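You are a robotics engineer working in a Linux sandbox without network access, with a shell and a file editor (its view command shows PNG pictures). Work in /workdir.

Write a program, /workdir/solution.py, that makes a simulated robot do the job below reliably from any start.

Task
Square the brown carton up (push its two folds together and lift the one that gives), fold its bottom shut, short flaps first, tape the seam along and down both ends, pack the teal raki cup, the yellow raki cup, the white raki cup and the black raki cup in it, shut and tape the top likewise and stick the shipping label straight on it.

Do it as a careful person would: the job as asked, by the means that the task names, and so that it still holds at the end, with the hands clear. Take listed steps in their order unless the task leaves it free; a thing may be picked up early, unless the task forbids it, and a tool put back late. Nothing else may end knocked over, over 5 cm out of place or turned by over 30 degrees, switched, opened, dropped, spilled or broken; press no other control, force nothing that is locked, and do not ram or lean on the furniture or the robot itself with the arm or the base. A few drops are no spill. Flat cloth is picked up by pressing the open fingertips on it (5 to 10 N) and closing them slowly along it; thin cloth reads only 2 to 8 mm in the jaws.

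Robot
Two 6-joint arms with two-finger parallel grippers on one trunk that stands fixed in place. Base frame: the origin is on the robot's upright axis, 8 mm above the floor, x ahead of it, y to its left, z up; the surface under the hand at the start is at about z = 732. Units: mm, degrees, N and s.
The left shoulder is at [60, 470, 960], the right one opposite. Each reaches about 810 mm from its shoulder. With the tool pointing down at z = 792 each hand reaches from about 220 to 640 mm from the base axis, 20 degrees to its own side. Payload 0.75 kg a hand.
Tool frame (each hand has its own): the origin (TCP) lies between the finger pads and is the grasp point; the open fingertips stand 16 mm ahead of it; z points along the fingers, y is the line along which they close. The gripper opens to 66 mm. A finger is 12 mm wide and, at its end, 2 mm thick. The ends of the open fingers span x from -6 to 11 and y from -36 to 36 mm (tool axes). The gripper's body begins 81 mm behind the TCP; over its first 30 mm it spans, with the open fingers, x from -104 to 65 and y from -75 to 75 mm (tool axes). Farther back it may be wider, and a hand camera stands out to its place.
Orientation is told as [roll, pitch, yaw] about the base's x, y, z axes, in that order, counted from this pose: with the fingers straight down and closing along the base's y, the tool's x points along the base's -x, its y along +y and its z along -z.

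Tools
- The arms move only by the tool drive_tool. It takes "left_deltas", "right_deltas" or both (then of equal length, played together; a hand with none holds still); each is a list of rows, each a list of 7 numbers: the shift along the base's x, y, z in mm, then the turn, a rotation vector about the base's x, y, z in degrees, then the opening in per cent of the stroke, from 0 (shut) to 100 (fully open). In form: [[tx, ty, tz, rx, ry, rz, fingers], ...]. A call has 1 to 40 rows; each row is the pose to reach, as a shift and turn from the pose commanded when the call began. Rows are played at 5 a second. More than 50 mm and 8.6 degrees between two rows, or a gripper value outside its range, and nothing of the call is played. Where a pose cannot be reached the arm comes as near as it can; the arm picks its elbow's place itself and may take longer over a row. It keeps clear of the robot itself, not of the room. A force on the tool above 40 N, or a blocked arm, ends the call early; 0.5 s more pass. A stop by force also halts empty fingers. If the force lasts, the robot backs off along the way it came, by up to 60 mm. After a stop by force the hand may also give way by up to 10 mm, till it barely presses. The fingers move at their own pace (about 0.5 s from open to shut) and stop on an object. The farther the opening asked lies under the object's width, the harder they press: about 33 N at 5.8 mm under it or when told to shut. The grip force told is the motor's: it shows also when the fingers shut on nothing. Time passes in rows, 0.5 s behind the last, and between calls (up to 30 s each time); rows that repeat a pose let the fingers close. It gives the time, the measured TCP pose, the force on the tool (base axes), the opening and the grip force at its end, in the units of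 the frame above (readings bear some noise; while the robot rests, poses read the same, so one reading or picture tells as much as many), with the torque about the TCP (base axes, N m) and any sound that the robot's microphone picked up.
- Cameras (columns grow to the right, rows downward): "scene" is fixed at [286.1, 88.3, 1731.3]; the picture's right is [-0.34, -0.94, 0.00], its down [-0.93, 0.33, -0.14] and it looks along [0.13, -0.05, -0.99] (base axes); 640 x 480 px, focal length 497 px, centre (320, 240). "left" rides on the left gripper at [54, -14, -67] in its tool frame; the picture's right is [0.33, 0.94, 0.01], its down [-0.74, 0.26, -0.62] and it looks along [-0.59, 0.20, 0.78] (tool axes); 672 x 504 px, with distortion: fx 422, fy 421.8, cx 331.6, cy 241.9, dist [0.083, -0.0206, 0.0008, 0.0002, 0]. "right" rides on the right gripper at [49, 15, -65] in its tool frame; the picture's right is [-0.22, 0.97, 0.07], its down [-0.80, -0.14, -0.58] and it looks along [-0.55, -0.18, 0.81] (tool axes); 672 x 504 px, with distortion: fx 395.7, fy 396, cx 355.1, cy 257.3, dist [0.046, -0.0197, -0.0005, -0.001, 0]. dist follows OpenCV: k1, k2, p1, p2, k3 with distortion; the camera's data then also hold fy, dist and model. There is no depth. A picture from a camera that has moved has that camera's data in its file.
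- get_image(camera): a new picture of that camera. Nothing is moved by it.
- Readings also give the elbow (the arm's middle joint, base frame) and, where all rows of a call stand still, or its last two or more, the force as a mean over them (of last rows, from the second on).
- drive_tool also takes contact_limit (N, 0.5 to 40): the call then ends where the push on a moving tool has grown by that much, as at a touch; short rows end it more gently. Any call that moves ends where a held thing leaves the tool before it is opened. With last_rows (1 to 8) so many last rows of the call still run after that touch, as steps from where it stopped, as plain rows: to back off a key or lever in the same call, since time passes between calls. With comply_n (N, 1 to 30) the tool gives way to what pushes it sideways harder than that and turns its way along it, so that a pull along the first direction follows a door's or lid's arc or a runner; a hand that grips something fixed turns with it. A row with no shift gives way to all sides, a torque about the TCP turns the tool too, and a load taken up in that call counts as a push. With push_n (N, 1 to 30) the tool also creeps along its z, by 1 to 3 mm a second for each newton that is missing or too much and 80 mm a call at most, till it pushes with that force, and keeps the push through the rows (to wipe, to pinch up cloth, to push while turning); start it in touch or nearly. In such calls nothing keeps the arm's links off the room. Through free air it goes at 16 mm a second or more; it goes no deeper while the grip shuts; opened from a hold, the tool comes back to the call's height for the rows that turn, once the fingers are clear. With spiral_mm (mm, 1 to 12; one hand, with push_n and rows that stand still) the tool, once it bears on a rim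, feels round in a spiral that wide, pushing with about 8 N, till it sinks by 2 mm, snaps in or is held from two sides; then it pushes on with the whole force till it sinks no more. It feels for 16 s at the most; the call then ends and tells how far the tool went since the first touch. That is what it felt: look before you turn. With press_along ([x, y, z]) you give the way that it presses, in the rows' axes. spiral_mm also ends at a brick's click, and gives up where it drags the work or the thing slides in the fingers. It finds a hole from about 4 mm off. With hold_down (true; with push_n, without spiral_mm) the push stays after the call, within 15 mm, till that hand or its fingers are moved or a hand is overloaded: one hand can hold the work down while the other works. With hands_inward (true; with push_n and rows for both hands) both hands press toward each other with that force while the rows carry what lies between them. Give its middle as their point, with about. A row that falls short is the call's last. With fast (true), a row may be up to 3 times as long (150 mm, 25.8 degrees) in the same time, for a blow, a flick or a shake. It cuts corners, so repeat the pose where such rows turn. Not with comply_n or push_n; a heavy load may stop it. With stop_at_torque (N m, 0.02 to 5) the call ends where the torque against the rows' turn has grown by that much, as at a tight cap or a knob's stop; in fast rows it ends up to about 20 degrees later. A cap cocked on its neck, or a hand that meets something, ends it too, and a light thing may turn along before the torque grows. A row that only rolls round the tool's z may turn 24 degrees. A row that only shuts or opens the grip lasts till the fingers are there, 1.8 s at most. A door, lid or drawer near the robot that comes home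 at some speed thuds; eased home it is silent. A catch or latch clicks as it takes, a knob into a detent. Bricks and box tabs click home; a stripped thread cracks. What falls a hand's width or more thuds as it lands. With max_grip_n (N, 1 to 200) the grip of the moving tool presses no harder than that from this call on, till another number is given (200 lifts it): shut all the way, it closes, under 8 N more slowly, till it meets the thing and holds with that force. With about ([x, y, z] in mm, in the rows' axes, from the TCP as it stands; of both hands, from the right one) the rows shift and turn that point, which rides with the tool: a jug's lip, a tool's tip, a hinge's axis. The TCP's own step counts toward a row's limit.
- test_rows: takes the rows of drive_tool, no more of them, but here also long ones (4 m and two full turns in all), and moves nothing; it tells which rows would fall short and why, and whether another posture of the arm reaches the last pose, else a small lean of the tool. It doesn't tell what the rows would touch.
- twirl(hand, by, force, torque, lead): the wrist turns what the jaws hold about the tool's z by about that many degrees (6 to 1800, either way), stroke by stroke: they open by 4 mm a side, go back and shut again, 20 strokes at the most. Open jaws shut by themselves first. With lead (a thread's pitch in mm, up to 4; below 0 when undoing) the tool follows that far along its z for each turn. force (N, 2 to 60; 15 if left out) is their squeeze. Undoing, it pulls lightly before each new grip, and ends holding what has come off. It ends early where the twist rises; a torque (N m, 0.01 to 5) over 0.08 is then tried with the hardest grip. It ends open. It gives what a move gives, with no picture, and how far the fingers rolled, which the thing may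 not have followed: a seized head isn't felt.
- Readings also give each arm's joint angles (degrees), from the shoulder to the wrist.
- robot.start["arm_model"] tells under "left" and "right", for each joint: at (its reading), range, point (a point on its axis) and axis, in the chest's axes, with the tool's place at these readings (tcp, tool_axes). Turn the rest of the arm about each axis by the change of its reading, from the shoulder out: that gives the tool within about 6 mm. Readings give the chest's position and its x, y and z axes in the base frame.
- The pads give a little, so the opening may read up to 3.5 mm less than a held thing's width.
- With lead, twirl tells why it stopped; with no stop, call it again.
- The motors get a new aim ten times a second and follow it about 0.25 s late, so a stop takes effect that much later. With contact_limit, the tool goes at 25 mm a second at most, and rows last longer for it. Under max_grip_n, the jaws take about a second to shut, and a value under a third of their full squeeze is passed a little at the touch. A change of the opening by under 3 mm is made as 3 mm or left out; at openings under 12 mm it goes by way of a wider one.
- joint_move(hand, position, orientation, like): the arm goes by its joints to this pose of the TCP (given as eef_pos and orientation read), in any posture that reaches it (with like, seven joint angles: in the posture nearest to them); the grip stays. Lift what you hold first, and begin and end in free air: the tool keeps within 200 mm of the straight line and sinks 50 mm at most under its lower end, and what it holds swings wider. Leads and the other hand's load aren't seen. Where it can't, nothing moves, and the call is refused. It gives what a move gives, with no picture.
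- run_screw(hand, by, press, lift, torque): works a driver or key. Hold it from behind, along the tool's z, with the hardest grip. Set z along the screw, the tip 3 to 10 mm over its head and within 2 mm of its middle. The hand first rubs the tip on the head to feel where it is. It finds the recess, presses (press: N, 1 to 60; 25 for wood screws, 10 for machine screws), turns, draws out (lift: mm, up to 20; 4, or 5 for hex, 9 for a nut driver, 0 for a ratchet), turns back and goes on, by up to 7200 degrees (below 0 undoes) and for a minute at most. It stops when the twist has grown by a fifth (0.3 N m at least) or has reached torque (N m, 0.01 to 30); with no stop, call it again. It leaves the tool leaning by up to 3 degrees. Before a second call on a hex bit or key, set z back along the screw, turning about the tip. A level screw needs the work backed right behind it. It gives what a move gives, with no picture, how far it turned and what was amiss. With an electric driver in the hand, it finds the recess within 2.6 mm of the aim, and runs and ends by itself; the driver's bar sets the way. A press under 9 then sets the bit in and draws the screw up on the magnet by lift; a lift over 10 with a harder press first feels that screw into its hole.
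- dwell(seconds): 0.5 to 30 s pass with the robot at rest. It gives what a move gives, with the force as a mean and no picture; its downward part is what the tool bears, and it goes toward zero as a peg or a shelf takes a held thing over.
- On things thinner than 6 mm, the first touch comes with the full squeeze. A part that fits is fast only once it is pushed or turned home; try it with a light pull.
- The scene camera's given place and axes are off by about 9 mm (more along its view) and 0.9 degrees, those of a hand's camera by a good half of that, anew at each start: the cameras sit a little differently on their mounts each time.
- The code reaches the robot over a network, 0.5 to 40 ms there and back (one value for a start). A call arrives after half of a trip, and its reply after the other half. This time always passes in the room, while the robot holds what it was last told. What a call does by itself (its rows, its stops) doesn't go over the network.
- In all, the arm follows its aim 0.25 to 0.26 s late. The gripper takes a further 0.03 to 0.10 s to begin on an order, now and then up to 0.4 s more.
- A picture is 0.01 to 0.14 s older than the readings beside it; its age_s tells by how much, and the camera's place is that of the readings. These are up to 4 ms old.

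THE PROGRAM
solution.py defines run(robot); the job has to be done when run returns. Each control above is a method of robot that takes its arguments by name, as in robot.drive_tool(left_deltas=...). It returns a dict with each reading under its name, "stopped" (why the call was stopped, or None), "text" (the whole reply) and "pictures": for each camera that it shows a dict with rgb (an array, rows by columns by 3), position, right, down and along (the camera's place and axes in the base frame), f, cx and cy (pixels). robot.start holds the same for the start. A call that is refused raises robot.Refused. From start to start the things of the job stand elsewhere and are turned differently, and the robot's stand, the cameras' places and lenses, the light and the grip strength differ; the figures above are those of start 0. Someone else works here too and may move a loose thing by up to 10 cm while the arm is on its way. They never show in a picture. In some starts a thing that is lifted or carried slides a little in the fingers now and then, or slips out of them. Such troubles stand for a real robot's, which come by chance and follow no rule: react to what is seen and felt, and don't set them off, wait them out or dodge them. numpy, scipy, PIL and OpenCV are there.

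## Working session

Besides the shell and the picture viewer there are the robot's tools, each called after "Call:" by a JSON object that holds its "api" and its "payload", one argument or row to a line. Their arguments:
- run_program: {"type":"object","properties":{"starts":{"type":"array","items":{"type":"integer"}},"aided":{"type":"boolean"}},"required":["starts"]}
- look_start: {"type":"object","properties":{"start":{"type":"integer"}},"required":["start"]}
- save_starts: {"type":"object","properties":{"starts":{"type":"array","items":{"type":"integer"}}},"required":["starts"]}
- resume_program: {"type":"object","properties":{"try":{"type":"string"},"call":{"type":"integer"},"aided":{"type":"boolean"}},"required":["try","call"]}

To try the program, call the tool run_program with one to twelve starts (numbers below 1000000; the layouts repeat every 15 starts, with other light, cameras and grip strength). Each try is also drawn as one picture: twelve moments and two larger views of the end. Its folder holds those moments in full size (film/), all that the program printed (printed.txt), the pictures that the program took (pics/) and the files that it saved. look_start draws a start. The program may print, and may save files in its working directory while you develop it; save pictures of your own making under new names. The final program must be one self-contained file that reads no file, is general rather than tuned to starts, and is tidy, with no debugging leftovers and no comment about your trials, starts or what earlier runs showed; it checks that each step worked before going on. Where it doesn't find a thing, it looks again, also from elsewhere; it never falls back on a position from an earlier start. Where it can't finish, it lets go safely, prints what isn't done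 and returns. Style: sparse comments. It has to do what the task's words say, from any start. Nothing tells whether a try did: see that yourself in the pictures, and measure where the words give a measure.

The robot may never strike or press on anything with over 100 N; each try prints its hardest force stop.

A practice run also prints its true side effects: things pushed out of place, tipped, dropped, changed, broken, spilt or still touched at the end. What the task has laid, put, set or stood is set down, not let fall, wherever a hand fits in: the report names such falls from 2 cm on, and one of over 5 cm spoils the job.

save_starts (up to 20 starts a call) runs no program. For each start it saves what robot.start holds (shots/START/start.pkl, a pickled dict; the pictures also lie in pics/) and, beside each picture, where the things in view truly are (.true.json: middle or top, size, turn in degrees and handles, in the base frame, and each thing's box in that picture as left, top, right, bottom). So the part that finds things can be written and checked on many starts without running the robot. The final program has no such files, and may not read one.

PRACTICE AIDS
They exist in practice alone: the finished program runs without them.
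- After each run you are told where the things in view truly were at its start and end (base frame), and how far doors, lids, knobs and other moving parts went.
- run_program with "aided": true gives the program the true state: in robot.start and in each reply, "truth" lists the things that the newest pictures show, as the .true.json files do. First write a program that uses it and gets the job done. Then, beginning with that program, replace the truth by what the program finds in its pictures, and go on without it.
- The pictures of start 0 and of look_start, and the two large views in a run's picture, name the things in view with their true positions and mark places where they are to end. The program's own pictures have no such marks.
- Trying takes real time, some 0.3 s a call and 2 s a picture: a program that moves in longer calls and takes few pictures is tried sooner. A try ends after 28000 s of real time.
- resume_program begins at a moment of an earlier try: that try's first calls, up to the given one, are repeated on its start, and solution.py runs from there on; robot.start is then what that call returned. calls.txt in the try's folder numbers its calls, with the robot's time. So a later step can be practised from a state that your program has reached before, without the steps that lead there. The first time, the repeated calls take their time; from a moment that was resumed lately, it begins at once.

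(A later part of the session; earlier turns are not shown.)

```bash
cd /workdir && cat src/50_things.py src/60_holds.py dev/build.py dev/hooks.py dev/data.py dev/world.py dev/ed.py
```

```text
# ------------------------------------------------------------------ things

LEAFLET_SLOPE = 54.0
FLAT = 2.0
SLOTS = [stroke((x, end * 50, 12), (x, end * 110, 12)) for x in (42, 48) for end in (-1, 1)]

CUP_HEIGHT, CUP_RADIUS = 50.0, 24.0
CUP_OUTLINE = [ring(0, 0, CUP_HEIGHT - 1, 21.7), ring(0, 0, CUP_HEIGHT - 1, 18)]

# The gun's x runs along its handle, its y toward the side of the roll.
GUN_LIES = 29.0
ROLLER = vec(234, -33, 0)
GUN_OUTLINE = [ring(130, 26, 24.5, 54), ring(130, 26, 24.5, 38), ring(234, -33, 25, 12), rectangle(-61, -11, 66, 11, 12)]

LABEL_LIES = 75.0
LABEL_OUTLINE = [rectangle(-57, -38, 57, 38, 0)]


def level(z, middle=(450, 80), half=(270, 600), cell=2.0):
    return grid(*[m + np.arange(-h, h + 1, cell) for m, h in zip(middle, half)], [z])[:, :, 0]


def find_leaflet(spots):
    """The frame in the middle of the leaflet's foot, its x pointing away from the robot."""
    spots = spots[(spots[:, 2] > 790) & (spots[:, 0] > 560)]
    yaws = np.arange(-40, 40, 0.5)
    feet = at(turn(2, -yaws), spots)
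    feet[..., 0] -= (feet[..., 2] - 700) * cos(LEAFLET_SLOPE) / sin(LEAFLET_SLOPE)
    on = np.abs(feet[..., 0] - np.median(feet[..., 0], 1)[:, None]) < 3
    k = on.sum(1).argmax()
    x, y, _ = feet[k, on[k]].T
    return turn(2, yaws[k]) @ shift(x.mean(), np.percentile(y, [1, 99]).mean(), 700)


def bare_table(views, points):
    """Where most views show the table's own colour."""
    votes = -0.3
    for view in views:
        r, g, b = np.moveaxis(cv2.blur(view.tones, (3, 3)), 2, 0)
        grey = (r < 1.27 * b) & (b < 1.25 * r) & (g > 0.42)
        steep = unit(origin(view.pose) - points)[..., 2] ** 2
        votes += steep * view.sample(points, np.float32(2.0 * grey - 1) * view.clear)
    return votes > 0


def brownness(view, backdrop):
    """1 where the picture shows card, -1 where it does not, 0 where that cannot be told."""
    r, g, b = np.moveaxis(cv2.blur(view.tones, (3, 3)), 2, 0)
    weight = np.clip((r - 1.27 * b) / 0.08, -1, 1)
    pixels = grid(np.arange(2, len(r), 4), np.arange(2, len(r.T), 4))[..., ::-1]
    far = at(view.pose, 3000 * view.bearings(pixels)).reshape(pixels.shape[:2] + (3,))
    doubtful = cv2.resize(np.uint8(hidden(backdrop, far, origin(view.pose))), r.shape[::-1]) > 0
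    doubtful |= (r > 1.6 * g) | (g > 2.1 * b)
    return np.where(doubtful, np.minimum(weight, 0), weight) * view.clear


def fit_carton(views, backdrop, guesses, spread, wander=0):
    """The carton that best covers the brown in the views, and how well it does (up to 1).

    The spread is that of x, y, z, heading, shear and the folds. With wander it is also sought that far off.
    """
    weights = [brownness(view, backdrop) for view in views]
    small = [cv2.resize(weight, None, fx=0.25, fy=0.25, interpolation=cv2.INTER_AREA) for weight in weights]
    spread = np.r_[spread, np.full(9 - len(spread), spread[-1])]

    def varied(carton, values):
        pose = shift(origin(carton.pose) + values[..., :3]) @ turn(2, values[..., 3]) @ shift(-origin(carton.pose))
        return carton.but(pose=pose @ carton.pose, shear=carton.shear + values[..., 4],
                          folds=carton.folds + values[..., 5:])

    def covered(carton, values, maps):
        return cover(views, maps, corners(varied(carton, values).panels()))

    def improved(carton, maps, share, rounds):
        def score(values):
            return covered(carton, values, maps) - 40 * ((values / np.maximum(spread, 1)) ** 2).sum(1)
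        return varied(carton, climb(score, np.zeros(9), spread * share, rounds))

    if wander:
        steps = np.arange(-wander, wander + 1, 30)
        tries = grid(steps, steps, [0], np.arange(-90, 90, 22.5), *[[0]] * 5).reshape(-1, 9)
        guesses = [varied(guess, tries[covered(guess, tries, small).argmax()]) for guess in guesses]
    guesses = [improved(guess, small, 1, 10) for guess in guesses]
    still = np.zeros((1, 9))
    carton = improved(max(guesses, key=lambda guess: covered(guess, still, small)), weights, 0.25, 12)
    around = corners([(pose[None], half + 12) for pose, half in carton.panels()])
    brown, known = [np.maximum(w, 0) for w in weights], [np.abs(w) for w in weights]
    inside = covered(carton, still, brown)[0]
    return carton, inside / (cover(views, brown, around)[0] + covered(carton, still, known)[0] - inside + 500)


def find_flat_carton(views, backdrop, z, z_spread):
    guess = Carton.lying(place(430, 210, z, -90), FLAT)
    carton, fit = fit_carton(views, backdrop, [guess], (12, 12, z_spread, 8, 0, 0), 240)
    middle = carton.pose @ turn(0, -90)
    bases = middle @ turn(2, vec(0, 180)) @ turn(0, 90) @ inv(Carton.lying(np.eye(4), FLAT).pose)
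    return bases[contrast(views, SLOTS, bases).argmax()], fit


def sharpened(views, outline, pose, spread=(1.5, 1.5, 0, 1.5)):
    values = climb(lambda v: contrast(views, outline, pose @ place(*v.T)), np.zeros(4), vec(*spread), 10)
    return pose @ place(*values)


def colour_at(views, points):
    seen = np.vstack([view.sample(points[None], view.tones)[view.sample(points[None], view.clear) > 0]
                      for view in views])
    return np.median(seen, 0) + 0.01 if len(seen) else np.full(3, np.nan)


def find_gun(views, points):
    pose, fit = best_place(views, GUN_OUTLINE, points + (GUN_LIES + 22) * Z, np.arange(-180, 180, 2.0))
    return sharpened(views, GUN_OUTLINE, pose @ shift(0, 0, -22), (1.5, 1.5, 0, 0.7)), fit


def find_label(views, points):
    pose, fit = best_place(views, LABEL_OUTLINE, points, np.arange(-90, 90, 3.0))
    return sharpened(views, LABEL_OUTLINE, pose), fit


def find_rims(views, points, count):
    fit, _ = search(views, CUP_OUTLINE, points + (CUP_HEIGHT - 1) * Z, [0])
    peaks = np.argwhere(fit == ndimage.maximum_filter(fit, 31))
    peaks = sorted(map(tuple, peaks), key=lambda k: -fit[k])[:count]
    return [(origin(sharpened(views, CUP_OUTLINE, shift(points[k]), (1, 1, 1, 0))), fit[k]) for k in peaks]
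# ------------------------------------------------- how the hands take hold

GUN_GRIP = frame([50, 0, 0], [cos(57), 0, -sin(57)], X)
GUN_DROOPED = frame([46, 0, -2], [cos(36), 0, -sin(36)], X)
GUN_SHAPE = np.array([[x, 0, 0, 18] for x in range(-50, 70, 25)] + [[205, -15, 0, 27], [234, -33, 0, 20]]
                     + [[130 + 30 * cos(a), 26 + 30 * sin(a), 0, 33] for a in range(0, 360, 60)])

# Opening the carton: shear, push, lean of the left and of the right hand.
OPENING = np.array([[14, 10, 32, 20], [22, 8, 32, 20], [30, 6, 32, 25], [42, 4, 32, 30], [56, 3, 42, 35],
                    [72, 3, 42, 35]])
# The roller's way: along the seam, above the top, the gun's lean, its push along and up.
TAPE_UP = np.array([[-110, -15, -31, 3, 3], [-110, 8, -28, 3, 3], [-107, 25, -24, 2, 2], [-85, 25, -22, 3, 1],
                    [-85, 12, -20, 1, -3], [-85, 12, -20, 0, -12]])
TAPE_ON = np.array([[-70, 12, -5, 3, -8], [-30, 12, 10, 3, -8], [0, 12, 20, 3, -8], [50, 12, 30, 3, -8],
                    [92, 12, 45, 3, -8], [108, 14, 58, 3, 0], [117, 0, 66, 1, -3], [110, -12, 66, -4, -3],
                    [110, -30, 66, -4, -3], [110, -48, 66, -4, -3]])


def poke(base, u, w, side, lean, opening, tilt=0):
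    """A hand leaning in from one side (1: right), its lower fingertip u along and w above the base."""
    return base @ shift(u, 0, w) @ turn(0, tilt) @ pointing([0, 0, 0], 90 + 90 * side, 90 - lean, 90 * side) \
        @ shift(0, opening / 2, 0)


def left_fold(base, lean=32, gap=0, up=0):
    return poke(base, -LENGTH / 2 - 1 - gap, 2 + up, -1, lean, 0)


def right_fold(base, shear, lean=20, tilt=0, gap=0, up=0):
    return poke(base, LENGTH / 2 + WIDTH * cos(shear) + gap, 5 + WIDTH * sin(shear) + up, 1, lean, STROKE, tilt)


def short_pinch(carton, side, lean, back=0):
    """The fingers on both faces of an open short flap."""
    front = (side - 2) * X
    return carton.flap(side) @ frame([0, 52, 0], front * sin(lean) - Y * cos(lean), front) @ shift(0, 0, -back)


def short_push(carton, side, fold, radius=55, lean=None, gap=0):
    """Both fingertips on the outside of a short flap."""
    lean = np.interp(fold, [0, 90], [55, 35]) if lean is None else lean
    out = carton.wall(side)[:3, 2]
    return frame(at(carton.flap(side, fold), [0, radius, 4 + gap]), -out * sin(lean) - Z * cos(lean), out) @ shift(-TIP)


def short_span(carton, fold, gap=0):
    """From above, with one fingertip on each short flap."""
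    x, y = carton.pose[:3, 0], carton.pose[:3, 1]
    return frame(at(carton.flap(LEFT, fold), [0, 62.5, 2 + gap]) + 34 * x - 5 * y, -Z, y) @ shift(-TIP)


def long_pinch(carton, side, fold, back=0):
    """The fingers on both faces of a long flap, near its corner."""
    return carton.flap(side, fold) @ frame([77, 52, 0], [-sin(55), -cos(55), 0], -Y) @ shift(0, 0, -back)


def clasp(carton, side, around, slant, gap=0):
    """Both fingertips on the outside of a short wall."""
    return carton.wall(side) @ pointing([0, 0, CARD / 2 + gap + 6 * sin(slant)], around, 90 - slant)


def seam_of(carton):
    """The frame in the middle of the shut mouth, its x toward the left wall."""
    return carton.pose @ place(0, 0, HALF_HEIGHT, 180)


def gun_on(seam, s, h, lean):
    return seam @ shift(s, 0, h) @ turn(1, lean) @ frame([0, 0, 0], Y, -Z) @ shift(-ROLLER)


def cup_pinch(foot, side, tilt=0, lean=0):
    """The fingers on both sides of a cup's wall, toward foot's y (side 1) or -y."""
    return foot @ shift(0, 19.5 * side, CUP_HEIGHT - 1) @ turn(0, lean * side) @ turn(1, 180 + tilt) @ shift(-TIP[0], 0, 0)
import sys,glob
parts=[open(f).read().strip('\n') for f in sorted(glob.glob('/workdir/src/*.py'))]
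if len(sys.argv)>1: parts+=[open('/workdir/dev/hooks.py').read()]+[open(f).read() for f in sys.argv[1:]]
open('/workdir/solution.py','w').write('\n\n\n'.join(parts)+'\n')
open('/workdir/dev/lib.py','w').write('\n\n\n'.join([open(f).read() for f in sorted(glob.glob('/workdir/src/*.py'))]+[open('/workdir/dev/hooks.py').read()]))
# dev helpers, appended to the built program in experiments
import os, sys, json, pickle, time
np.set_printoptions(precision=1,suppress=True,linewidth=220)
MOTION=[]; STATE={}
_take=Motion.take
def _t(m,r): MOTION[:]=[m]; return _take(m,r)
Motion.take=_t
class Spy:
    def __init__(s,robot):
        s.r=robot; s.start=robot.start; s.Refused=robot.Refused; s.n=0; s.truth={}; s.last=robot.start; s.note(robot.start); s.f=open('out.txt','w',buffering=1); s.k=0; s.name=None; s.stops=''
    def note(s,r):
        s.fresh={t['name'].replace('brown carton ',''):t for t in r.get('truth',[]) or []}; s.truth.update(s.fresh)
    def dump(s):
        if MOTION: os.makedirs('st',exist_ok=True); pickle.dump(([a.__dict__ for a in MOTION[-1].arms],STATE,s.n),open(f'st/{s.n}.pkl','wb'))
    def log(s,*a): print(f'#{s.n}',*a,file=s.f)
    def __getattr__(s,name):
        fn=getattr(s.r,name)
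        def call(**kw):
            s.dump(); s.n+=1; r=fn(**kw); s.note(r)
            if 'clock' in r: s.last=r
            ex=[l for l in r['text'].split('\n') if not l.startswith(('left_','right_','chest','clock','taken','stops so far')) and 'joints allow' not in l]
            if ex and name!='test_rows': s.log('>>',' | '.join(ex)[:230])
            if name=='get_image':
                c=r['pictures'][kw['camera']]; os.makedirs('my',exist_ok=True); nm=f"my/{s.n:03d}_{s.name or ''}{kw['camera'][0]}"; s.name=None
                cv2.imwrite(nm+'.png',c['rgb'][:,:,::-1])
                d={k:(v.tolist() if isinstance(v,np.ndarray) else v) for k,v in c.items() if k!='rgb'}; d['camera']=kw['camera']
                d['state']={k:v for k,v in s.last.items() if k not in('pictures','text','truth','arm_model')}; d['truth']=s.fresh
                json.dump(d,open(nm+'.json','w'))
            return r
        return call
    def pic(s,cam,name=''):
        s.name=name+'_'; return s.get_image(camera=cam)
    def angles(s):
        g=lambda n:('%4.0f'%s.fresh[n]['now'] if n in s.fresh else '   ?')
        return 'wall'+g('right wall')+g('left wall')+g('back wall')+' bot LRFB'+''.join(g(k+' bottom flap') for k in('left','right','front','back'))+' top'+''.join(g(k+' top flap') for k in('left','right','front','back'))
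    def box(s): return truth_box(s.fresh)
def truth_box(F):
    th=F['right wall']['now'] if 'right wall' in F else F['left wall']['now'] if 'left wall' in F else 180-F['back wall']['now'] if 'back wall' in F else 90
    c,n=np.cos(np.radians(th)),np.sin(np.radians(th)); d=np.array([c,0,n]); o=np.array([n,0,-c])*1.75
    A=np.array([-95,0,3.5]);B=np.array([95,0,3.5]); P=[];Q=[]
    M={('right wall','pivot'):B,('back wall','pivot'):B+140*d,('left wall','pivot'):A+140*d,('right wall','centre'):B+70*d+o,('left wall','centre'):A+70*d-o,('back wall','centre'):140*d+[0,0,5.25],('brown carton','centre'):[0,0,1.75]}
    for e,sg in(('top',1),('bottom',-1)):
        v=np.array([0,sg,0.])
        M[f'front {e} flap','pivot']=45.7*v+[0,0,1.75]; M[f'back {e} flap','pivot']=45.7*v+140*d+[0,0,5.25]
        M[f'left {e} flap','pivot']=41.7*v+A+70*d-o; M[f'right {e} flap','pivot']=41.7*v+B+70*d+o
    for (k,f),p in M.items():
        if k in F: P.append(p);Q.append(F[k][f])
    if len(P)<3: return None,th
    P=np.array(P,float);Q=np.array(Q,float); R=Rotation.align_vectors(Q-Q.mean(0),P-P.mean(0))[0].as_matrix()
    T=np.eye(4);T[:3,:3]=R;T[:3,3]=Q.mean(0)-R@P.mean(0); return T,th
def fmt(T): return 'None' if T is None else f"{T[:3,3].round().astype(int)}{Rotation.from_matrix(T[:3,:3]).as_euler('xyz',degrees=True).round().astype(int)}"
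def report(spy,m,tag,*arms):
    s=' '.join(f"{a.name[0].upper()} e{difference(a.target,a.pose)[:3].round().astype(int)} F{a.force.round().astype(int)} w{a.width:.0f}" for a in arms)
    spy.log(tag,spy.angles(),fmt(spy.box()[0]),s)
def rect(v,T,ra,rb,s=3,step=20,gam=1.):
    A,B=np.meshgrid(np.arange(ra[0],ra[1],1/s),np.arange(rb[1],rb[0],-1/s))
    im=v.sample(at(T,np.stack([A,B,0*A],-1)),v.rgb)[:,:,::-1]; im=(255*(im/255.)**gam).astype(np.uint8).copy(); ov=im.copy()
    for x in range(int(np.ceil(ra[0]/step))*step,ra[1],step):
        k=int((x-ra[0])*s); cv2.line(ov,(k,0),(k,9999),(0,255,0)); [cv2.putText(i,str(x),(k+2,12),0,.4,(255,0,0)) for i in(ov,im)]
    for y in range(int(np.ceil(rb[0]/step))*step,rb[1],step):
        k=int((rb[1]-y)*s); cv2.line(ov,(0,k),(9999,k),(0,255,0)); [cv2.putText(i,str(y),(2,k-2),0,.4,(255,0,0)) for i in(ov,im)]
    return cv2.addWeighted(im,.7,ov,.3,0)

NAMES=['front','right','back','left']
def true_carton(F,top=False):
    T,th=truth_box(F)
    if T is None: return None
    P=T@shift(70*cos(th),0,3.5+70*sin(th))@turn(0,90)
    g=lambda s,e:F.get(f'{NAMES[s]} {e} flap',{}).get('now',0)
    if top: return Carton(P@turn(0,180),180-th,[g(s,'top') for s in(2,1,0,3)],True)
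    return Carton(P,th,[g(s,'bottom') for s in range(4)])
_st=pickle.load(open('/workdir/shots/7/start.pkl','rb'))
def loadview(png,arms):
    d=json.load(open(png[:-4]+'.json')); d['rgb']=cv2.imread(png)[:,:,::-1].copy(); cam=d['camera']
    for a in arms.values(): a.read(d['state'])
    v=View(d,arms[cam],arms['left' if cam=='right' else 'right']); v.truth=d.get('truth'); v.name=os.path.basename(png)[:-4]; v.state=d.get('state'); return v
def newarms(): return {n:Arm(n,_st) for n in('left','right')}
MOUNT={n:Arm(n,_st).mount for n in('left','right')}
def restore(robot,name,call):
    spy=Spy(robot); arms,extra,spy.n=pickle.load(open(f'/workdir/runs/{name}/st/{call}.pkl','rb')); STATE.update(extra)
    first=robot.start; spy.start=pickle.load(open(f"/workdir/shots/7/start.pkl",'rb')); m=Motion(spy); spy.start=first
    for a,d in zip(m.arms,arms): a.__dict__.update(d)
    return spy,m,extra
def draw(v,lines,col=(0,255,0),im=None,k=1):
    if im is None: im=cv2.resize(v.rgb[:,:,::-1],None,fx=k,fy=k,interpolation=cv2.INTER_CUBIC)
    k=len(im)/len(v.rgb)
    for l in lines: cv2.polylines(im,[np.int32(((v.project(l)+.5)*k-.5)*16)],False,col,1,cv2.LINE_AA,4)
    return im
def wire(boxes): return [at(p,np.array([[-1,-1,0],[1,-1,0],[1,1,0],[-1,1,0],[-1,-1,0]])*h) for p,h in boxes]
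import sys,time,glob; sys.path.insert(0,'/workdir/dev')
from lib import *
from mont import mont
import lib; sys.modules['__main__'].Arm=Arm
def data(s):
    arms,V,P,e,T=pickle.load(open(f'/workdir/dev/ck/cal{s}.pkl','rb'))
    for f in sorted(glob.glob(f'/workdir/shots/{s}/pics/*.true.json')):
        for t in json.load(open(f))['things']: T.setdefault(t['name'].replace('brown carton ',''),t)
    for v in V: v.develop()
    return arms,V,P,e,T
def truez(T): return truth_box(T)[0][2,3]
def show(ims,cols,scale=1.,names=None,to='a'): mont(ims,f'/workdir/view/{to}.png',cols,scale,names or [str(k) for k in range(len(ims))])
exec(open('/workdir/dev/data.py').read())
class Fake: start=_st=pickle.load(open('/workdir/shots/7/start.pkl','rb'))
def world(s):
    f=f'/workdir/dev/ck/w{s}.pkl'
    if not os.path.exists(f):
        arms,V,P,e,T=data(s); pickle.dump((find_leaflet(P),T),open(f,'wb'))
    lf,T=pickle.load(open(f,'rb')); z=truez(T); m=Motion(Fake)
    for a in m.arms: a.goal=a.q=REST
    m.room['table']=[box(np.eye(4),[100,-1900,600],[1200,1900,z])]
    m.room['leaflet']=[box(lf@turn(1,-54),[0,-300,-150],[390,300,0])]
    t=T['shipping label']; m.room['feeder']=[box(place(*t['centre'][:2],z,t['yaw']+90),[-35,-60,0],[86,60,76]),box(place(*t['centre'][:2],z,t['yaw']+90),[-57,-38,70],[57,38,76])]
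    t=T['red tape gun']; g=place(*t['centre'][:2],z+29,t['yaw'])@shift(-92.7,-17.6,0); m.room['gun']=[box(g,[-61,-12,-16],[70,12,16]),box(g,[66,-28,-29],[184,80,29]),box(g,[180,-45,-29],[246,10,29])]
    for n in('teal','yellow','white','black'): m.room[n]=[box(shift(*T[n+' raki cup']['centre'][:2],z),[-23,-23,0],[23,23,51])]
    return m,z,T
LOOSE=('teal','yellow','white','black','gun','table','arm')
def sub(p,*pairs):
    p='/workdir/'+p; s=open(p).read()
    for a,b in pairs:
        assert a in s,(p,a); s=s.replace(a,b)
    open(p,'w').write(s)
def cut(p,start,end,new=''):
    p='/workdir/'+p; s=open(p).read(); i=s.index(start); j=s.index(end,i+1) if end else len(s)
    open(p,'w').write(s[:i]+new+s[j:])
```

```bash
cd /workdir && for f in exp/sq.py exp/over.py exp/stand.py exp/long.py exp/long2.py exp/survey.py; do echo "=== $f"; cat $f; done
```

```text
=== exp/sq.py
def poke(C,u,w,side,lean,x,g=66):
    z=vec(-side*sin(lean),0,-cos(lean)); up=vec(-side*cos(lean),0,sin(lean))
    return C@frame(vec(u,0,w)+up*g/2,z,x)@shift(-TIP)
def run(robot):
    spy=Spy(robot); m=Motion(spy); usecal(m,7); L,R=m.arms
    G=shift(500,289,779)@turn(2,14)@shift(-92.7,-17.6,0)
    def gun(tag): g=spy.fresh.get('red tape gun'); spy.log(tag,g and [g[k] for k in('yaw','tilt','foot_top_z','handles')],'e',difference(L.target,L.pose),'F',L.force,spy.last['left_moment'],L.width,spy.last['left_gripper_force'])
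    T=G@frame([50,0,0],[cos(57),0,-sin(57)],-X)
    m.play({L:m.sweep(L,L.ik(shift(0,0,70)@T),50)}); m.move(L,T,6); gun('down'); m.grip(L,0); gun('grip')
    for h in (20,60):
        m.move(L,shift(0,0,h)@T,4); gun(f'up{h}')
    spy.pic('left')
    m.move(L,shift(20,105,40)@T,8); gun('over'); m.move(L,shift(20,105,3)@T,4); gun('down'); m.grip(L,50); m.move(L,shift(20,105,100)@T); gun('off')
    C=shift(471.7,71,749.7)@turn(2,-90)
    a=poke(C,-100,2,-1,32,-Y,0); b=poke(C,241,10,1,20,-Y)
    up=shift(0,0,90)
    m.play({L:m.sweep(L,L.ik(up@a),0),R:m.sweep(R,R.ik(up@b),66)}); m.move(L,shift(0,0,12)@a); m.move(L,a,3);  a=poke(C,-96,2,-1,32,-Y,0); m.move(L,a,3)
    m.move(R,shift(0,0,12)@b); m.move(R,b,3)
    arc=lambda t,lean=20:poke(C,95+140*cos(t),6+140*sin(t),1,lean,-Y)
    m.move(R,arc(2),2)
    def both(t,f,n=6,lean=20):
        p=vec(0,f*cos(t*.42),-f*sin(t*.42))
        m.play({L:m.line(L,a,push=-p*[1,1,0],count=n),R:m.line(R,arc(t,lean),push=p,count=n)}); report(spy,m,f't{t} f{f}',L,R)
    both(2,6); f=6
    while f<14 and spy.box()[1]<3: f+=2; both(7,f)
    both(14,f); both(22,8); both(30,6,lean=25);both(42,4,lean=30); a=poke(C,-96,2,-1,44,-Y,0); both(56,3,lean=35); both(72,3,lean=35)
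    def top(t,h=0,lean=35,tilt=0): return C@shift(95+140*cos(t),0,4+h+140*sin(t))@turn(0,tilt)@poke(np.eye(4),0,0,1,lean,-Y)
    for t in (80,88,95):
        m.play({R:m.line(R,top(t,tilt=10),push=[0,3,-6],count=5),L:m.line(L,shift(0,0,t-75)@a,push=[0,-2,0],count=5)});report(spy,m,f'press{t}',L,R)
    m.move(L,shift(0,20,20)@a,4);m.move(L,shift(0,170,160)@a); report(spy,m,'Lout',R)
    checkpoint(spy,m,'sq95',C=C)
    for t in np.arange(105,146,10):
        m.move(R,top(t,tilt=20,lean=40),4,push=[0,1,-6]); report(spy,m,f'on{t}',R)
    spy.pic('right')
    for t in np.arange(137,80,-8):
        m.move(R,top(t,2,tilt=20,lean=40),4); report(spy,m,f'back{t}',R)
    m.move(R,top(t,30,tilt=20,lean=40),2); report(spy,m,'free',R)
    checkpoint(spy,m,'sq',C=C)
    m.take(spy.dwell(seconds=30)); report(spy,m,'dwell')
=== exp/over.py
def poke(C,u,w,side,lean,x,g=66):
    z=vec(-side*sin(lean),0,-cos(lean)); up=vec(-side*cos(lean),0,sin(lean))
    return C@frame(vec(u,0,w)+up*g/2,z,x)@shift(-TIP)
def run(robot):
    spy,m,e=restore(robot,'sq95'); L,R=m.arms; C=e['C']
    def top(t,h=0,lean=35,tilt=0): return C@shift(95+140*cos(t),0,4+h+140*sin(t))@turn(0,tilt)@poke(np.eye(4),0,0,1,lean,-Y)
    for hold,cycles in ((0,4),(25,1),(25,1)):
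        for k in range(cycles):
            m.move(R,[top(t,tilt=20,lean=40) for t in np.arange(105,146,10)],6,push=[0,1,-6]); report(spy,m,f'on',R)
            if hold: m.take(spy.dwell(seconds=hold)); report(spy,m,f'held',R)
            m.move(R,[top(t,tilt=20,lean=40) for t in np.arange(135,94,-10)],6,push=[0,0,-4]); report(spy,m,f'mid',R)
        m.move(R,[top(t,2,tilt=20,lean=40) for t in (90,84)]+[top(82,25,tilt=20,lean=40)],4); report(spy,m,'free',R)
        C,t=spy.box()
        m.move(R,top(t,0,tilt=20,lean=40),4); m.move(R,top(t,0,tilt=20,lean=40),4,push=[0,0,-8]);m.move(R,top(98,0,tilt=20,lean=40),4,push=[0,1,-8]); report(spy,m,'again',R)
=== exp/stand.py
def run(robot):
    spy,m,e=restore(robot,'035_start7',40); L,R=m.arms; c=true_carton(spy.fresh); zt=749.7
    m.move(R,shift(0,-100,40)@R.target)
    def H(P,pitch,back=0):
        out=[]
        for a,side in ((L,LEFT),(R,RIGHT)):
            F=P@inv(c.pose)@c.flap(BOTTOM,side); n=F[:3,2]; want=vec(cos(pitch),0,-sin(pitch)); z=unit(want-n*(want@n)); y=n*np.sign(n[1])
            out.append(frame(at(F,[0,52,0]),z,np.cross(y,z))@shift(0,0,-back))
        return out
    m.play({a:m.sweep(a,a.ik(shift(0,0,80)@T),40) for a,T in zip(m.arms,H(c.pose,20,70))})
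    both(m,*H(c.pose,20,45)); both(m,*H(c.pose,20),6); spy.log(L.q,R.q)
    m.play({a:[(a.goal,0,a.push)]*3 for a in m.arms},max_grip_n=1.5); report(spy,m,'pinch',L,R)
    goal=vec(390,45,zt+116.4)
    def P(a,h): 
        T=c.pose@turn(0,-a); T[:3,3]+=(goal-T[:3,3])*a/90; T[2,3]=zt+116.4*sin(a)+73*cos(a)+h; return T
    for a,h in ((15,3),(30,5),(45,5),(60,10),(75,15),(90,20),(90,10),(90,0)):
        both(m,*H(P(a,h),20+a*.83),8 if h>10 or a<90 else 3)
    m.play({a:[(a.goal,30,a.push)]*3 for a in m.arms},max_grip_n=200); report(spy,m,'open',L,R)
    both(m,*H(P(90,0),88,50),8); report(spy,m,'off')
    c=true_carton(spy.fresh)
    def S(f,r=55,gap=0):
        out=[]
        for a,side in ((L,LEFT),(R,RIGHT)):
            F=c.flap(BOTTOM,side,f); n=c.wall(side)[:3,2]; lean=np.interp(f,[0,90,135],[55,35,30]); z=unit(-n*sin(lean)-Z*cos(lean))
            out.append(frame(at(F,[0,r,4+gap]),z,n)@shift(-TIP))
        return out
    m.play({a:m.sweep(a,a.ik(T,a.goal),60) for a,T in zip(m.arms,S(0,100,30))}); both(m,*S(0,55,15)); spy.log(L.q,R.q)
    def go(fs,tag,force=3,each=True):
        for f in fs:
            both(m,*S(f),5,*[-c.flap(BOTTOM,s,f)[:3,2]*force*min(1,f/40) for s in(LEFT,RIGHT)])
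            if each or f==fs[-1]: report(spy,m,f'{tag}{f}',L,R)
    go([15,30,45,60,75,90,102],'f',3,False); go([80,55],'back',0,False); go([80,102],'f',3,False); go([80,55],'back',0,False)
    both(m,*S(50,55,15)); report(spy,m,'free'); spy.log('SHORT DONE'); c=true_carton(spy.fresh)
    # right holds its flap, left takes over both
    up=shift(0,0,60); u=c.pose[:3,0]; w=c.pose[:3,2]
    def hold(f,r,lean,gap=0): return frame(at(c.flap(BOTTOM,RIGHT,f),[0,r,5+gap]),-u*sin(lean)-Z*cos(lean),u)@shift(-TIP)
    def span(f,gap=0): return frame(at(c.flap(BOTTOM,LEFT,f),[0,62.5,2+gap])+34*u-5*w,-Z,w)@shift(-TIP)
    m.move(L,up@L.target); m.play({L:m.sweep(L,L.ik(shift(-40*u)@span(56,30),L.goal),66)}); spy.log(L.q)
    m.move(R,hold(56,40,60,8)); m.move(R,[hold(f,40,60) for f in (56,70,85,96)],4,push=[0,0,-4]); report(spy,m,'Rhold',R)
    m.move(L,span(56,8),8); m.move(L,[span(f) for f in (56,70,85,100)],4,push=[0,0,-2]);m.move(L,span(100),4,push=[0,0,-8]); report(spy,m,'span',L); spy.pic('left','span')
    m.move(R,shift(60*u+40*Z)@R.target,10); report(spy,m,'Roff',L); spy.log('SPAN DONE')
    def long(side,f,s,gap=0,r=58):
        F=c.flap(BOTTOM,side,f); n=c.wall(side)[:3,2]; lean=np.interp(f,[0,90],[50,30] if side==FRONT else [25,10])
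        z=unit(-n*sin(lean)-Z*cos(lean)-u*np.sign(s)*.6)
        return frame(at(F,[0,r,5+gap])+u*s,z,-Z)@shift(-TIP)
    m.move(R,shift(-110*w+20*Z)@R.target,opening=0); m.play({R:m.sweep(R,R.ik(shift(40*u)@long(FRONT,0,65,40),vec(0,0,0,0,40,0)))}); spy.log(R.q); m.move(R,long(FRONT,0,65,8))
    for f in (10,20,30,38):
        p=-c.flap(BOTTOM,FRONT,f)[:3,2]*4*min(1,f/30)
        both(m,span(100),long(FRONT,f,65),4,vec(-p[0],-p[1],-8),p); report(spy,m,f'long{f}',L,R)
    spy.pic('right','long')
    m.move(L,shift(0,0,90)@span(100),6); report(spy,m,'Lout',L,R);m.move(L,shift(-80*u+50*Z)@L.target)
    for f in (55,70,90):
        m.move(R,long(FRONT,f,65),4,push=[0,0,-5]); report(spy,m,f'long{f}',R)
    spy.pic('scene'); spy.dump()
=== exp/long.py
def run(robot):
    spy,m,e=restore(robot,'038_start7',93); L,R=m.arms; c=true_carton(spy.fresh); zt=749.7
    def long(side,f,s,back=0,r=52):
        u=c.pose[:3,0]; F=c.flap(BOTTOM,side,f); z=-F[:3,1]*cos(55)-u*np.sign(s)*sin(55)
        return frame(at(F,[0,r,0])+u*s,z,-F[:3,1])@shift(0,0,-back)
    u=c.pose[:3,0]
    m.move(L,shift(0,130,30)@L.target)
    m.play({L:m.sweep(L,L.ik(long(BACK,0,-78,120),vec(0,0,0,0,-1e4,0)),24)}); m.move(L,long(BACK,0,-78),8); m.grip(L,0); report(spy,m,'pinch',L,R)
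    for f in (20,40,55,66):
        m.move(L,long(BACK,f,-78),6,push=np.r_[0,0,-2,u*150*min(1,f/30)]); report(spy,m,f'long{f}',L,R); spy.log(L.q)
    both(m,long(BACK,42,-78),long(FRONT,42,75)); P=c.pose.copy()
    for k in range(5):
        c.pose=nudged(P,np.r_[0,20*k/4,5,0,0,-48*k/4]); both(m,long(BACK,42,-78),long(FRONT,42,75))
    c.pose[2,3]-=5; both(m,long(BACK,42,-78),long(FRONT,42,75),3); report(spy,m,'turned',L,R); spy.log(L.q,R.q)
    m.play({a:[(a.goal,20,a.push)]*3 for a in m.arms}); both(m,long(BACK,42,-78,70),long(FRONT,42,75,70)); report(spy,m,'free')
    both(m,shift(-40,90,80)@L.target,shift(0,0,60)@R.target)
    c=true_carton(spy.fresh); u=c.pose[:3,0]; w=c.pose[:3,2]; top=origin(c.pose)+47.5*Z; hd=heading(c.pose)+180
    G=lambda h:aim(top+Z*(h+3),hd,55)
    m.play({R:m.sweep(R,R.ik(G(100)),66)}); m.move(R,G(65))
    for k in range(2):
        m.move(R,G(0),5,push=[0,0,-6]); report(spy,m,'press',R); m.move(R,G(55),8); report(spy,m,'up',R)
    c=true_carton(spy.fresh); u=c.pose[:3,0]; top=origin(c.pose)+47.5*Z; hd=heading(c.pose)+180
    G=lambda h:aim(top-u*40+Z*(h+5),hd+48,35)
    m.move(R,G(60)); spy.log(R.q); m.move(R,G(0),5,push=[0,0,-8]); report(spy,m,'hold',R); spy.log(R.q); spy.pic('right'); spy.pic('scene'); spy.dump()
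=== exp/long2.py
def run(robot):
    spy,m,e=restore(robot,'039_start7',108); L,R=m.arms; c=true_carton(spy.fresh); zt=749.7
    def long(side,f,s,back=0,r=52):
        u=c.pose[:3,0]; F=c.flap(BOTTOM,side,f); z=-F[:3,1]*cos(55)-u*np.sign(s)*sin(55)
        return frame(at(F,[0,r,0])+u*s,z,-F[:3,1])@shift(0,0,-back)
    u=c.pose[:3,0]; w=c.pose[:3,2]
    m.grip(R,20); m.move(R,long(FRONT,42,75,70)); report(spy,m,'Roff',L)
    for f in (50,58,66):
        m.move(L,long(BACK,f,-78),6,push=np.r_[0,0,-2,u*150]); report(spy,m,f'long{f}',L); spy.log(L.q)
    m.move(L,long(BACK,50,-78),6)
    top=origin(c.pose)+47.5*Z; hd=heading(c.pose)+180
    G=lambda h,s=40,o=0,p=55,d=0:aim(top+u*s+Z*(h+3)+w*d,hd+o,p)
    m.move(R,shift(0,0,50)@R.target)
    m.play({R:m.sweep(R,R.ik(G(90,d=-6)),66)}); m.move(R,G(60,d=-6)); spy.pic('right','above')
    m.move(R,G(36,d=-4),5,push=[0,0,-4]); report(spy,m,'land',R);spy.pic('right','land')
    m.grip(L,20); m.move(L,long(BACK,52,-78,70)); report(spy,m,'Loff',R)
    m.move(R,G(0),5,push=[0,0,-10]); report(spy,m,'press',R); spy.pic('right','press')
    m.move(L,shift(-40,90,80)@L.target)
    m.move(R,G(0,-30,40,38),5,push=[0,0,-10]); report(spy,m,'slide',R); spy.pic('right','slide'); spy.log(R.q)
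    spy.pic('scene'); spy.dump()
=== exp/survey.py
def run(robot):
    spy=Spy(robot); m=Motion(spy); L,R=m.arms
    m.room['table']=[box(np.eye(4),[100,-1900,600],[1200,1900,845])]; m.room['leaf']=[box(shift(570,0,750)@turn(1,-58),[0,-330,-300],[380,900,0])]
    for a in m.arms: m.anchor(a)
    for a in m.arms: m.go(a,REST)
    m.picture()
    for a,looks in ((L,[((440,400),(-60,40,300)),((440,170),(-80,130,300)),((440,60),(60,160,260))]),(R,[((420,-280),(-60,-80,300)),((480,-120),(-120,-140,280)),((440,100),(-40,-170,290))])):
        for t,o in looks: m.look(a,vec(*t,742),vec(*o)); spy.log(a.goal,a.q-a.goal)
        for q in SURVEY[a.name]: m.go(a,vec(*q)); m.picture(a); spy.log(a.goal,a.q-a.goal)
        m.go(a,REST)
    m.picture(); spy.dump()
```

```bash
cd /workdir && for f in exp/tape4.py exp/tape8.py exp/tape9.py exp/flip2.py exp/cup.py exp/label.py exp/label2.py /tmp/a.py dev/last.sh dev/mont.py; do echo "=== $f"; cat $f; done
```

```text
=== exp/tape4.py
def run(robot):
    spy,m,e=restore(robot,'040_start7',128); L,R=m.arms; c=true_carton(spy.fresh); zt=749.7
    G=shift(521,393,779)@turn(2,14)@shift(-92.7,-17.6,0)
    T=G@frame([50,0,0],[cos(57),0,-sin(57)],X)
    m.move(L,shift(0,0,60)@L.target)
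    m.play({L:m.sweep(L,L.ik(shift(0,0,200)@T),50)}); m.move(L,shift(0,0,50)@T); m.move(L,T,6); m.grip(L,0,max_grip_n=200); gunlog(spy,L,'grip')
    L.load=(5,vec(40,-15,55)); m.move(L,shift(0,0,60)@T,4); m.move(L,shift(0,0,350)@T,15)
    grip=frame([47,0,0],[cos(32.5),0,-sin(32.5)],X)
    top=origin(c.pose)+47.5*Z; hd=heading(c.pose)+180; d=-c.pose[:3,0]; STATE.update(top=top,hd=hd,d=d)
    P=lambda s,z,lean:gunpose(top+s*d+Z*z,hd,lean)@grip
    q=L.ik(P(200,80,20),vec(0,0,0,0,50,0)); spy.log(L.q,q)
    m.play({L:m.sweep(L,q,step=5)}); m.move(L,P(62,40,30),12); gunlog(spy,L,'over'); spy.log('OVER'); spy.pic('right','over')
    m.move(L,P(62,13,30),3); gunlog(spy,L,'touch')
    m.move(L,P(62,13,30),3,push=[0,0,-10]); gunlog(spy,L,'press'); spy.pic('right','press')
    m.move(L,P(98,13,40),3,push=[0,0,-8]); gunlog(spy,L,'end'); spy.pic('right','end')
    m.move(L,P(130,30,40),3); gunlog(spy,L,'off'); spy.pic('right','off'); spy.dump()
=== exp/tape8.py
def run(robot):
    spy,m,e=restore(robot,'045_start7',139); L,R=m.arms; top,hd,d=e['top'],e['hd'],e['d']; l=np.cross(Z,d)
    P=lambda s,z,lean,o=0:gunpose(top+s*d+Z*z+o*l,hd,lean)@grip
    def wr(F,s,z,lean): return np.r_[F,np.cross(top+s*d+Z*z-origin(P(s,z,lean)),F)]
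    def go(s,z,lean,fd,fz,step=3): m.move(L,P(s,z,lean),step,push=wr(d*fd+Z*fz,s,z,lean)); rollerlog(spy,L,f's{s} z{z}')
    grip=true_grip(spy,L); m.move(R,R.target,push=-2*d-18*Z); L.load=(4,vec(40,-15,55))
    go(-120,-45,-33,0,0); go(-111,-45,-33,4.5,0)
    for z in range(-42,-20,3):
        go(-111,z,-33,4.5,0)
        if heard(m): break
    go(-111,-15,-31,3,3); go(-111,8,-28,3,3); go(-108,26,-24,2,2); go(-85,26,-22,3,1); go(-85,14,-20,1,-3); go(-85,14,-20,0,-12)
    report(spy,m,'top',R)
    m.move(R,shift(25*Z+10*d)@R.target,5); report(spy,m,'Rup',R)
    m.move(R,shift(-70*l+20*Z)@R.target,15); report(spy,m,'Roff',R)
    m.move(R,aim(top-62*l-10*d+Z*30,hd+45,35),15,opening=0);m.move(R,aim(top-62*l-10*d+Z*4,hd+45,35),5,push=[0,0,-18]); report(spy,m,'Rside',R); spy.log(R.q)
    for s,a in ((-70,-5),(-30,10),(0,20),(50,30),(92,45)):
        go(s,14,a,3,-8,5)
    go(110,16,58,3,0); go(119,0,66,1,-3); go(112,-12,66,-4,-3); go(112,-30,66,-4,-3); go(112,-50,66,-4,-3)
    for a in (60,54,48,42,36,30):
        go(114,-52,a,-1,-3)
        if 'snap' in heard(m): break
    go(150,-40,50,0,0); go(170,60,30,0,0,10)
    m.move(R,shift(0,0,70)@R.target,5,opening=66); report(spy,m,'Roff')
    m.play({R:m.sweep(R,lookq(R,top-190*d+90*Z,top-60*d))}); spy.pic('right','look'); report(spy,m,'look'); spy.pic('scene')
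    spy.dump()
=== exp/tape9.py
def run(robot):
    spy,m,e=restore(robot,'048_start7',164); L,R=m.arms; top,hd,d=e['top'],e['hd'],e['d']; l=np.cross(Z,d)
    P=lambda s,z,lean,o=0:gunpose(top+s*d+Z*z+o*l,hd,lean)@grip
    def wr(F,s,z,lean): return np.r_[F,np.cross(top+s*d+Z*z-origin(P(s,z,lean)),F)]
    def go(s,z,lean,fd,fz,step=3): m.move(L,P(s,z,lean),step,push=wr(d*fd+Z*fz,s,z,lean)); rollerlog(spy,L,f's{s} z{z}')
    grip=true_grip(spy,L)
    for a in (62,56,50,45,40,35,30,25,20):
        go(112,-46,a,-3,0)
        if 'snap' in heard(m): break
    for s in (130,150,170,190): go(s,-40,50,0,0)
    go(170,60,30,0,0,10)
    m.move(R,shift(0,0,70)@R.target,5,opening=66); report(spy,m,'Roff')
    G=shift(521,393,779)@turn(2,14)@shift(-92.7,-17.6,0)
    T=G@frame([50,0,0],[cos(57),0,-sin(57)],X)
    m.play({L:m.sweep(L,L.ik(shift(0,0,330)@T),step=5)}); m.move(L,shift(0,0,80)@G@grip,15); m.move(L,shift(0,0,2)@G@grip,4); gunlog(spy,L,'down'); L.load=None; m.grip(L,50); m.move(L,shift(0,0,200)@L.target); gunlog(spy,L,'off')
    m.play({L:m.sweep(L,lookq(L,top+230*d+60*Z,top+90*d-20*Z),66)}); spy.pic('left','look'); report(spy,m,'look')
    spy.dump()
=== exp/flip2.py
def run(robot):
    spy,m,e=restore(robot,'050_start7',199); L,R=m.arms; c=Carton(shift(423,95,866)@turn(2,-130)@turn(0,-90),92.5); zt=749.7
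    mid,hm=(405,60),-115
    def PP(k):
        a=180*np.clip((k-.15)/.7,0,1); xy=[np.interp(k,[0,.15,.85,.95],[p,q,q,r]) for p,q,r in zip(origin(c.pose),mid,(380,0))]
        yaw=np.interp(k,[0,.15,.85,.95],[heading(c.pose),hm,hm,-90]); z=np.interp(k,[0,.15,.85,.95,1],[99,155,155,85,64])+zt
        return shift(*xy,z)@turn(2,yaw)@turn(0,-90+a)@shift(0,-17,0)
    A=lambda P,g=0:clasp(P,c,L,90,g,(17,0),35,15,-1); B=lambda P,g=0:clasp(P,c,R,113,g,(17,0),23,-15,1)
    for k,y in ((10,0),(12,0),(13,0),(14,0),(14.3,0),(14.6,0),(15,0),(16,0),(17,0),(18,0),(19,0),(20,0)):
        P=shift(0,y,0)@PP(k/20); both(m,A(P),B(P),12 if k<20 else 3,P[:3,0]*10,-P[:3,0]*10)
        t=true_carton(spy.fresh); spy.log(k,y,*[at(inv(t.pose)@a.pose,[[1.5,31,16],[1.5,-31,16]]).round().ravel() for a in m.arms],L.force,R.force,spy.angles()[-16:])
        if t.pose[2,3]<835 and k<18: break
    if k==20: both(m,A(P,20),B(P,20),4); report(spy,m,'off',L,R); both(m,shift(0,0,150)@A(P,50),shift(0,0,150)@B(P,50),20)
    spy.pic('scene'); spy.dump()
=== exp/cup.py
def run(robot):
    spy,m,e=restore(robot,'053_start7',209); L,R=m.arms; zt=749.7; c=true_carton(spy.fresh); u=c.pose[:3,0]
    for a in m.arms: a.goal=a.q
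    both(m,shift(-u*50)@L.target,shift(u*50)@R.target,5); c=true_carton(spy.fresh); report(spy,m,'free')
    P0=c.pose.copy(); P1=shift(370,-40,zt+47.5)@turn(2,-90)@turn(0,90)
    A=lambda P,g=0:clasp(P,c,L,90,g,(24,0),37,15,-1); B=lambda P,g=0:clasp(P,c,R,90,g,(24,0),37,-15,1)
    both(m,A(P0,25),B(P0,25)); both(m,A(P0),B(P0),4)
    for P in (P0,shift(0,0,5)@P0,shift(0,0,5)@P1,P1): both(m,A(P),B(P),8,P[:3,0]*5,-P[:3,0]*5); report(spy,m,'carry',L,R)
    both(m,A(P,20),B(P,20),4); both(m,shift(0,0,150)@A(P,80),shift(0,0,150)@B(P,50),20); report(spy,m,'placed'); spy.log('PLACED')
    c=true_carton(spy.fresh); u=c.pose[:3,0]; w=c.pose[:3,2]; floor=origin(c.pose)-40.5*Z
    m.play({L:m.sweep(L,lookq(L,vec(400,170,1080),floor+60*Z),66)})
    for name,su,sw in (('white',-1,1),('black',1,1),('teal',-1,-1),('yellow',1,-1)):
        name+=' raki cup'; p=vec(*spy.truth[name]['centre'][:2],zt)
        def G(p,h=0,t=12): return frame(p-su*u*19.5+Z*(49+h),-Z*cos(t)+sw*w*sin(t),-sw*w)@shift(-1.5,0,0)
        def log(tag): t=spy.fresh.get(name); report(spy,m,tag,R); spy.log('   ',t and (at(inv(R.pose),t['centre']).round(),at(inv(c.pose),t['centre']).round(),t['tilt']),R.q.round())
        m.play({R:m.sweep(R,R.ik(G(p,190)),30)}); m.move(R,G(p,40)); m.move(R,G(p),5); log('down'); m.grip(R,0,max_grip_n=15); log('grip')
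        m.move(R,G(p,30),5); m.move(R,G(p,185,0)); log('up'); g=floor+su*u*34+sw*w*30
        m.move(R,[G(g,175,4-4*sw),G(g,110,7-3*sw)],15); m.move(R,G(g,60),8); log('in'); m.move(R,G(g,25),4); log('in2'); m.move(R,G(g,1),3); log('set'); spy.pic('left')
        m.grip(R,22); m.move(R,G(g,60),6); m.move(R,[G(g,110,7-3*sw),G(g,150,4-4*sw)],15); log('out')
    spy.pic('left'); spy.pic('scene'); spy.dump()
=== exp/label.py
def run(robot):
    spy,m,e=restore(robot,'049_start7',182); L,R=m.arms; zt=749.7; c=true_carton(spy.fresh)
    m.move(L,shift(0,30,100)@L.target); m.move(R,shift(-30,-120,60)@R.target)
    B=shift(570,-307,825)@turn(2,-26); d=B[:3,0]
    m.move(R,shift(0,0,100)@R.target)
    G=lambda s,h=0,p=20:aim(at(B,[s,0,h]),-26,p,ROLL)
    def log(tag): t=spy.fresh.get('shipping label'); spy.log(tag,t and (at(inv(R.pose),t['centre']).round(),t['centre'],t['yaw'],t['tilt'],t['foot_top_z']),'e',difference(R.target,R.pose)[:3].round(),R.force,R.width,R.q.round())
    ROLL=90; r=rate(R,[G(-80,60),G(-80),G(-39),G(-60,80),G(-130,120)],True)
    m.play({R:m.sweep(R,r[3],24)}); m.move(R,G(-80)); spy.pic('right','before'); m.move(R,G(-39),5); log('at'); m.grip(R,0,max_grip_n=200); log('grip'); spy.pic('right','grip')
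    for s,h in ((-45,3),(-60,10),(-90,25),(-130,50),(-130,120)):
        m.move(R,G(s,h),5); log(f's{s}')
        if s in(-60,-130): spy.pic('right',f's{s}')
    spy.dump()
=== exp/label2.py
def run(robot):
    spy,m,e=restore(robot,'057_start7',199); L,R=m.arms; zt=749.7
    B=shift(423,95,zt+164)@turn(2,50)@shift(0,-15,0)
    G=lambda s,h=0,p=20:aim(at(B,[s,0,h]),50,p,90)
    H=lambda s,l,h:aim(at(B,[s,l,h+4]),-45,50)
    def log(tag): t=spy.fresh.get('shipping label'); spy.log(tag,t and (at(inv(B),t['centre']).round(),t['yaw'],t['tilt'],t['foot_top_z']),fmt(spy.box()[0]),*[(difference(a.target,a.pose)[:3].round(),a.force.round(),a.width) for a in m.arms])
    m.move(R,shift(0,0,70)@R.target); m.play({R:m.sweep(R,R.ik(G(-39,100,10),R.goal),step=4)}); spy.log(R.q); log('over')
    for s,h,p in ((-37,45,5),(-37,35,5),(-38,28,8),(-39,20,13),(-40,12,20),(-41,5,27)):
        m.move(R,G(s,h,p),4); log(f'h{h}')
    spy.pic('right','laid')
    m.play({L:m.sweep(L,L.ik(H(25,0,50)),0)}); m.move(L,H(25,0,10),8); spy.pic('left','laid'); m.move(L,H(25,0,0),3,push=[0,0,-5]); log('press')
    m.move(R,G(-41,9,27),2,opening=8); m.grip(R,8); log('open'); spy.pic('left','open')
    for s in (-50,-60,-80):
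        m.move(R,G(s,9,27),3); log(f's{s}')
    m.move(R,G(-120,60,27)); spy.pic('left','free'); m.move(L,H(25,0,15),5); log('Lup')
    for s,l in ((0,0),(-40,0)):
        m.move(L,H(s,l,15),8); m.move(L,H(s,l,0),3,push=[0,0,-5]); m.move(L,H(s,l,15),5); log('dab')
    m.move(L,H(0,40,70)); spy.pic('left','done'); spy.pic('right','done'); spy.dump()
=== /tmp/a.py
exec(open('/workdir/dev/world.py').read())
m,z,T=world(0); L,R=m.arms; del m.room['feeder'],m.room['leaflet']
def jobs(c):
    S=seam_of(c); W=np.vstack([[[-125,-45,-33,0,0]],TAPE_UP,TAPE_ON,[[110,-46,30,0,0]]])
    return {'sL':(L,[short_push(c,LEFT,f) for f in(0,50,100)]),'sR':(R,[short_push(c,RIGHT,f) for f in(0,50,100)]+[short_push(c,RIGHT,96,40,60)]),'span':(L,[short_span(c,100,100),short_span(c,100)]),
    'F':(R,[long_pinch(c,FRONT,0,50)]+[long_pinch(c,FRONT,f) for f in(0,25,50,72)]),'B':(L,[long_pinch(c,BACK,0,50)]+[long_pinch(c,BACK,f) for f in(0,25,50)]),
    'land':(R,[S@pointing([-20,0,h],0,50) for h in(70,0)]),'hold':(R,[S@pointing([10,0,h],42,35) for h in(60,0)]+[S@pointing([-10,-62,0],45,35)]),
    'tape':(L,[gun_on(S,*w[:3])@GUN_DROOPED for w in W]),'pL':(L,[short_pinch(c,LEFT,5,b) for b in(50,0)]),'pR':(R,[short_pinch(c,RIGHT,5,b) for b in(50,0)])}
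for x,y in((420,100),(400,70),(380,90),(380,40),(365,10)):
  for hd in (-135,-125,-115):
    out=[]
    for h in (116.4,47.5):
        c=Carton(place(x,y,742+h,hd),90); out.append(' '.join('%s%3d'%(k,m.rate(a,np.array(p),30,LOOSE)[0]) for k,(a,p) in jobs(c).items()))
    print(x,y,hd,' | '.join(out))
=== dev/last.sh
#!/bin/bash
# usage: last.sh [cols scale]
d=$(ls -d /workdir/runs/*/ | sort | tail -1); echo $d; cat $d/out.txt; grep -A12 Traceback $d/printed.txt | tail -8
python3 /workdir/dev/mont.py /workdir/view/a.png ${1:-4} ${2:-0.6} $d/my/*.png
=== dev/mont.py
import sys, cv2, numpy as np
def mont(files, out, cols=3, scale=1.0, labels=None):
    ims=[]
    for i,f in enumerate(files):
        im=cv2.imread(f) if isinstance(f,str) else f
        im=cv2.resize(im,None,fx=scale,fy=scale,interpolation=cv2.INTER_AREA if scale<1 else cv2.INTER_CUBIC)
        lab=labels[i] if labels else (f.split('/')[-1] if isinstance(f,str) else str(i))
        cv2.putText(im,lab,(4,im.shape[0]-6),0,0.5,(0,0,0),3);cv2.putText(im,lab,(4,im.shape[0]-6),0,0.5,(0,255,255),1)
        ims.append(im)
    h=max(i.shape[0] for i in ims); w=max(i.shape[1] for i in ims)
    rows=(len(ims)+cols-1)//cols
    M=np.zeros((rows*h,cols*w,3),np.uint8)
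    for k,im in enumerate(ims):
        r,c=divmod(k,cols); M[r*h:r*h+im.shape[0],c*w:c*w+im.shape[1]]=im
    cv2.imwrite(out,M)
if __name__=='__main__':
    mont(sys.argv[4:],sys.argv[1],int(sys.argv[2]),float(sys.argv[3]))
```

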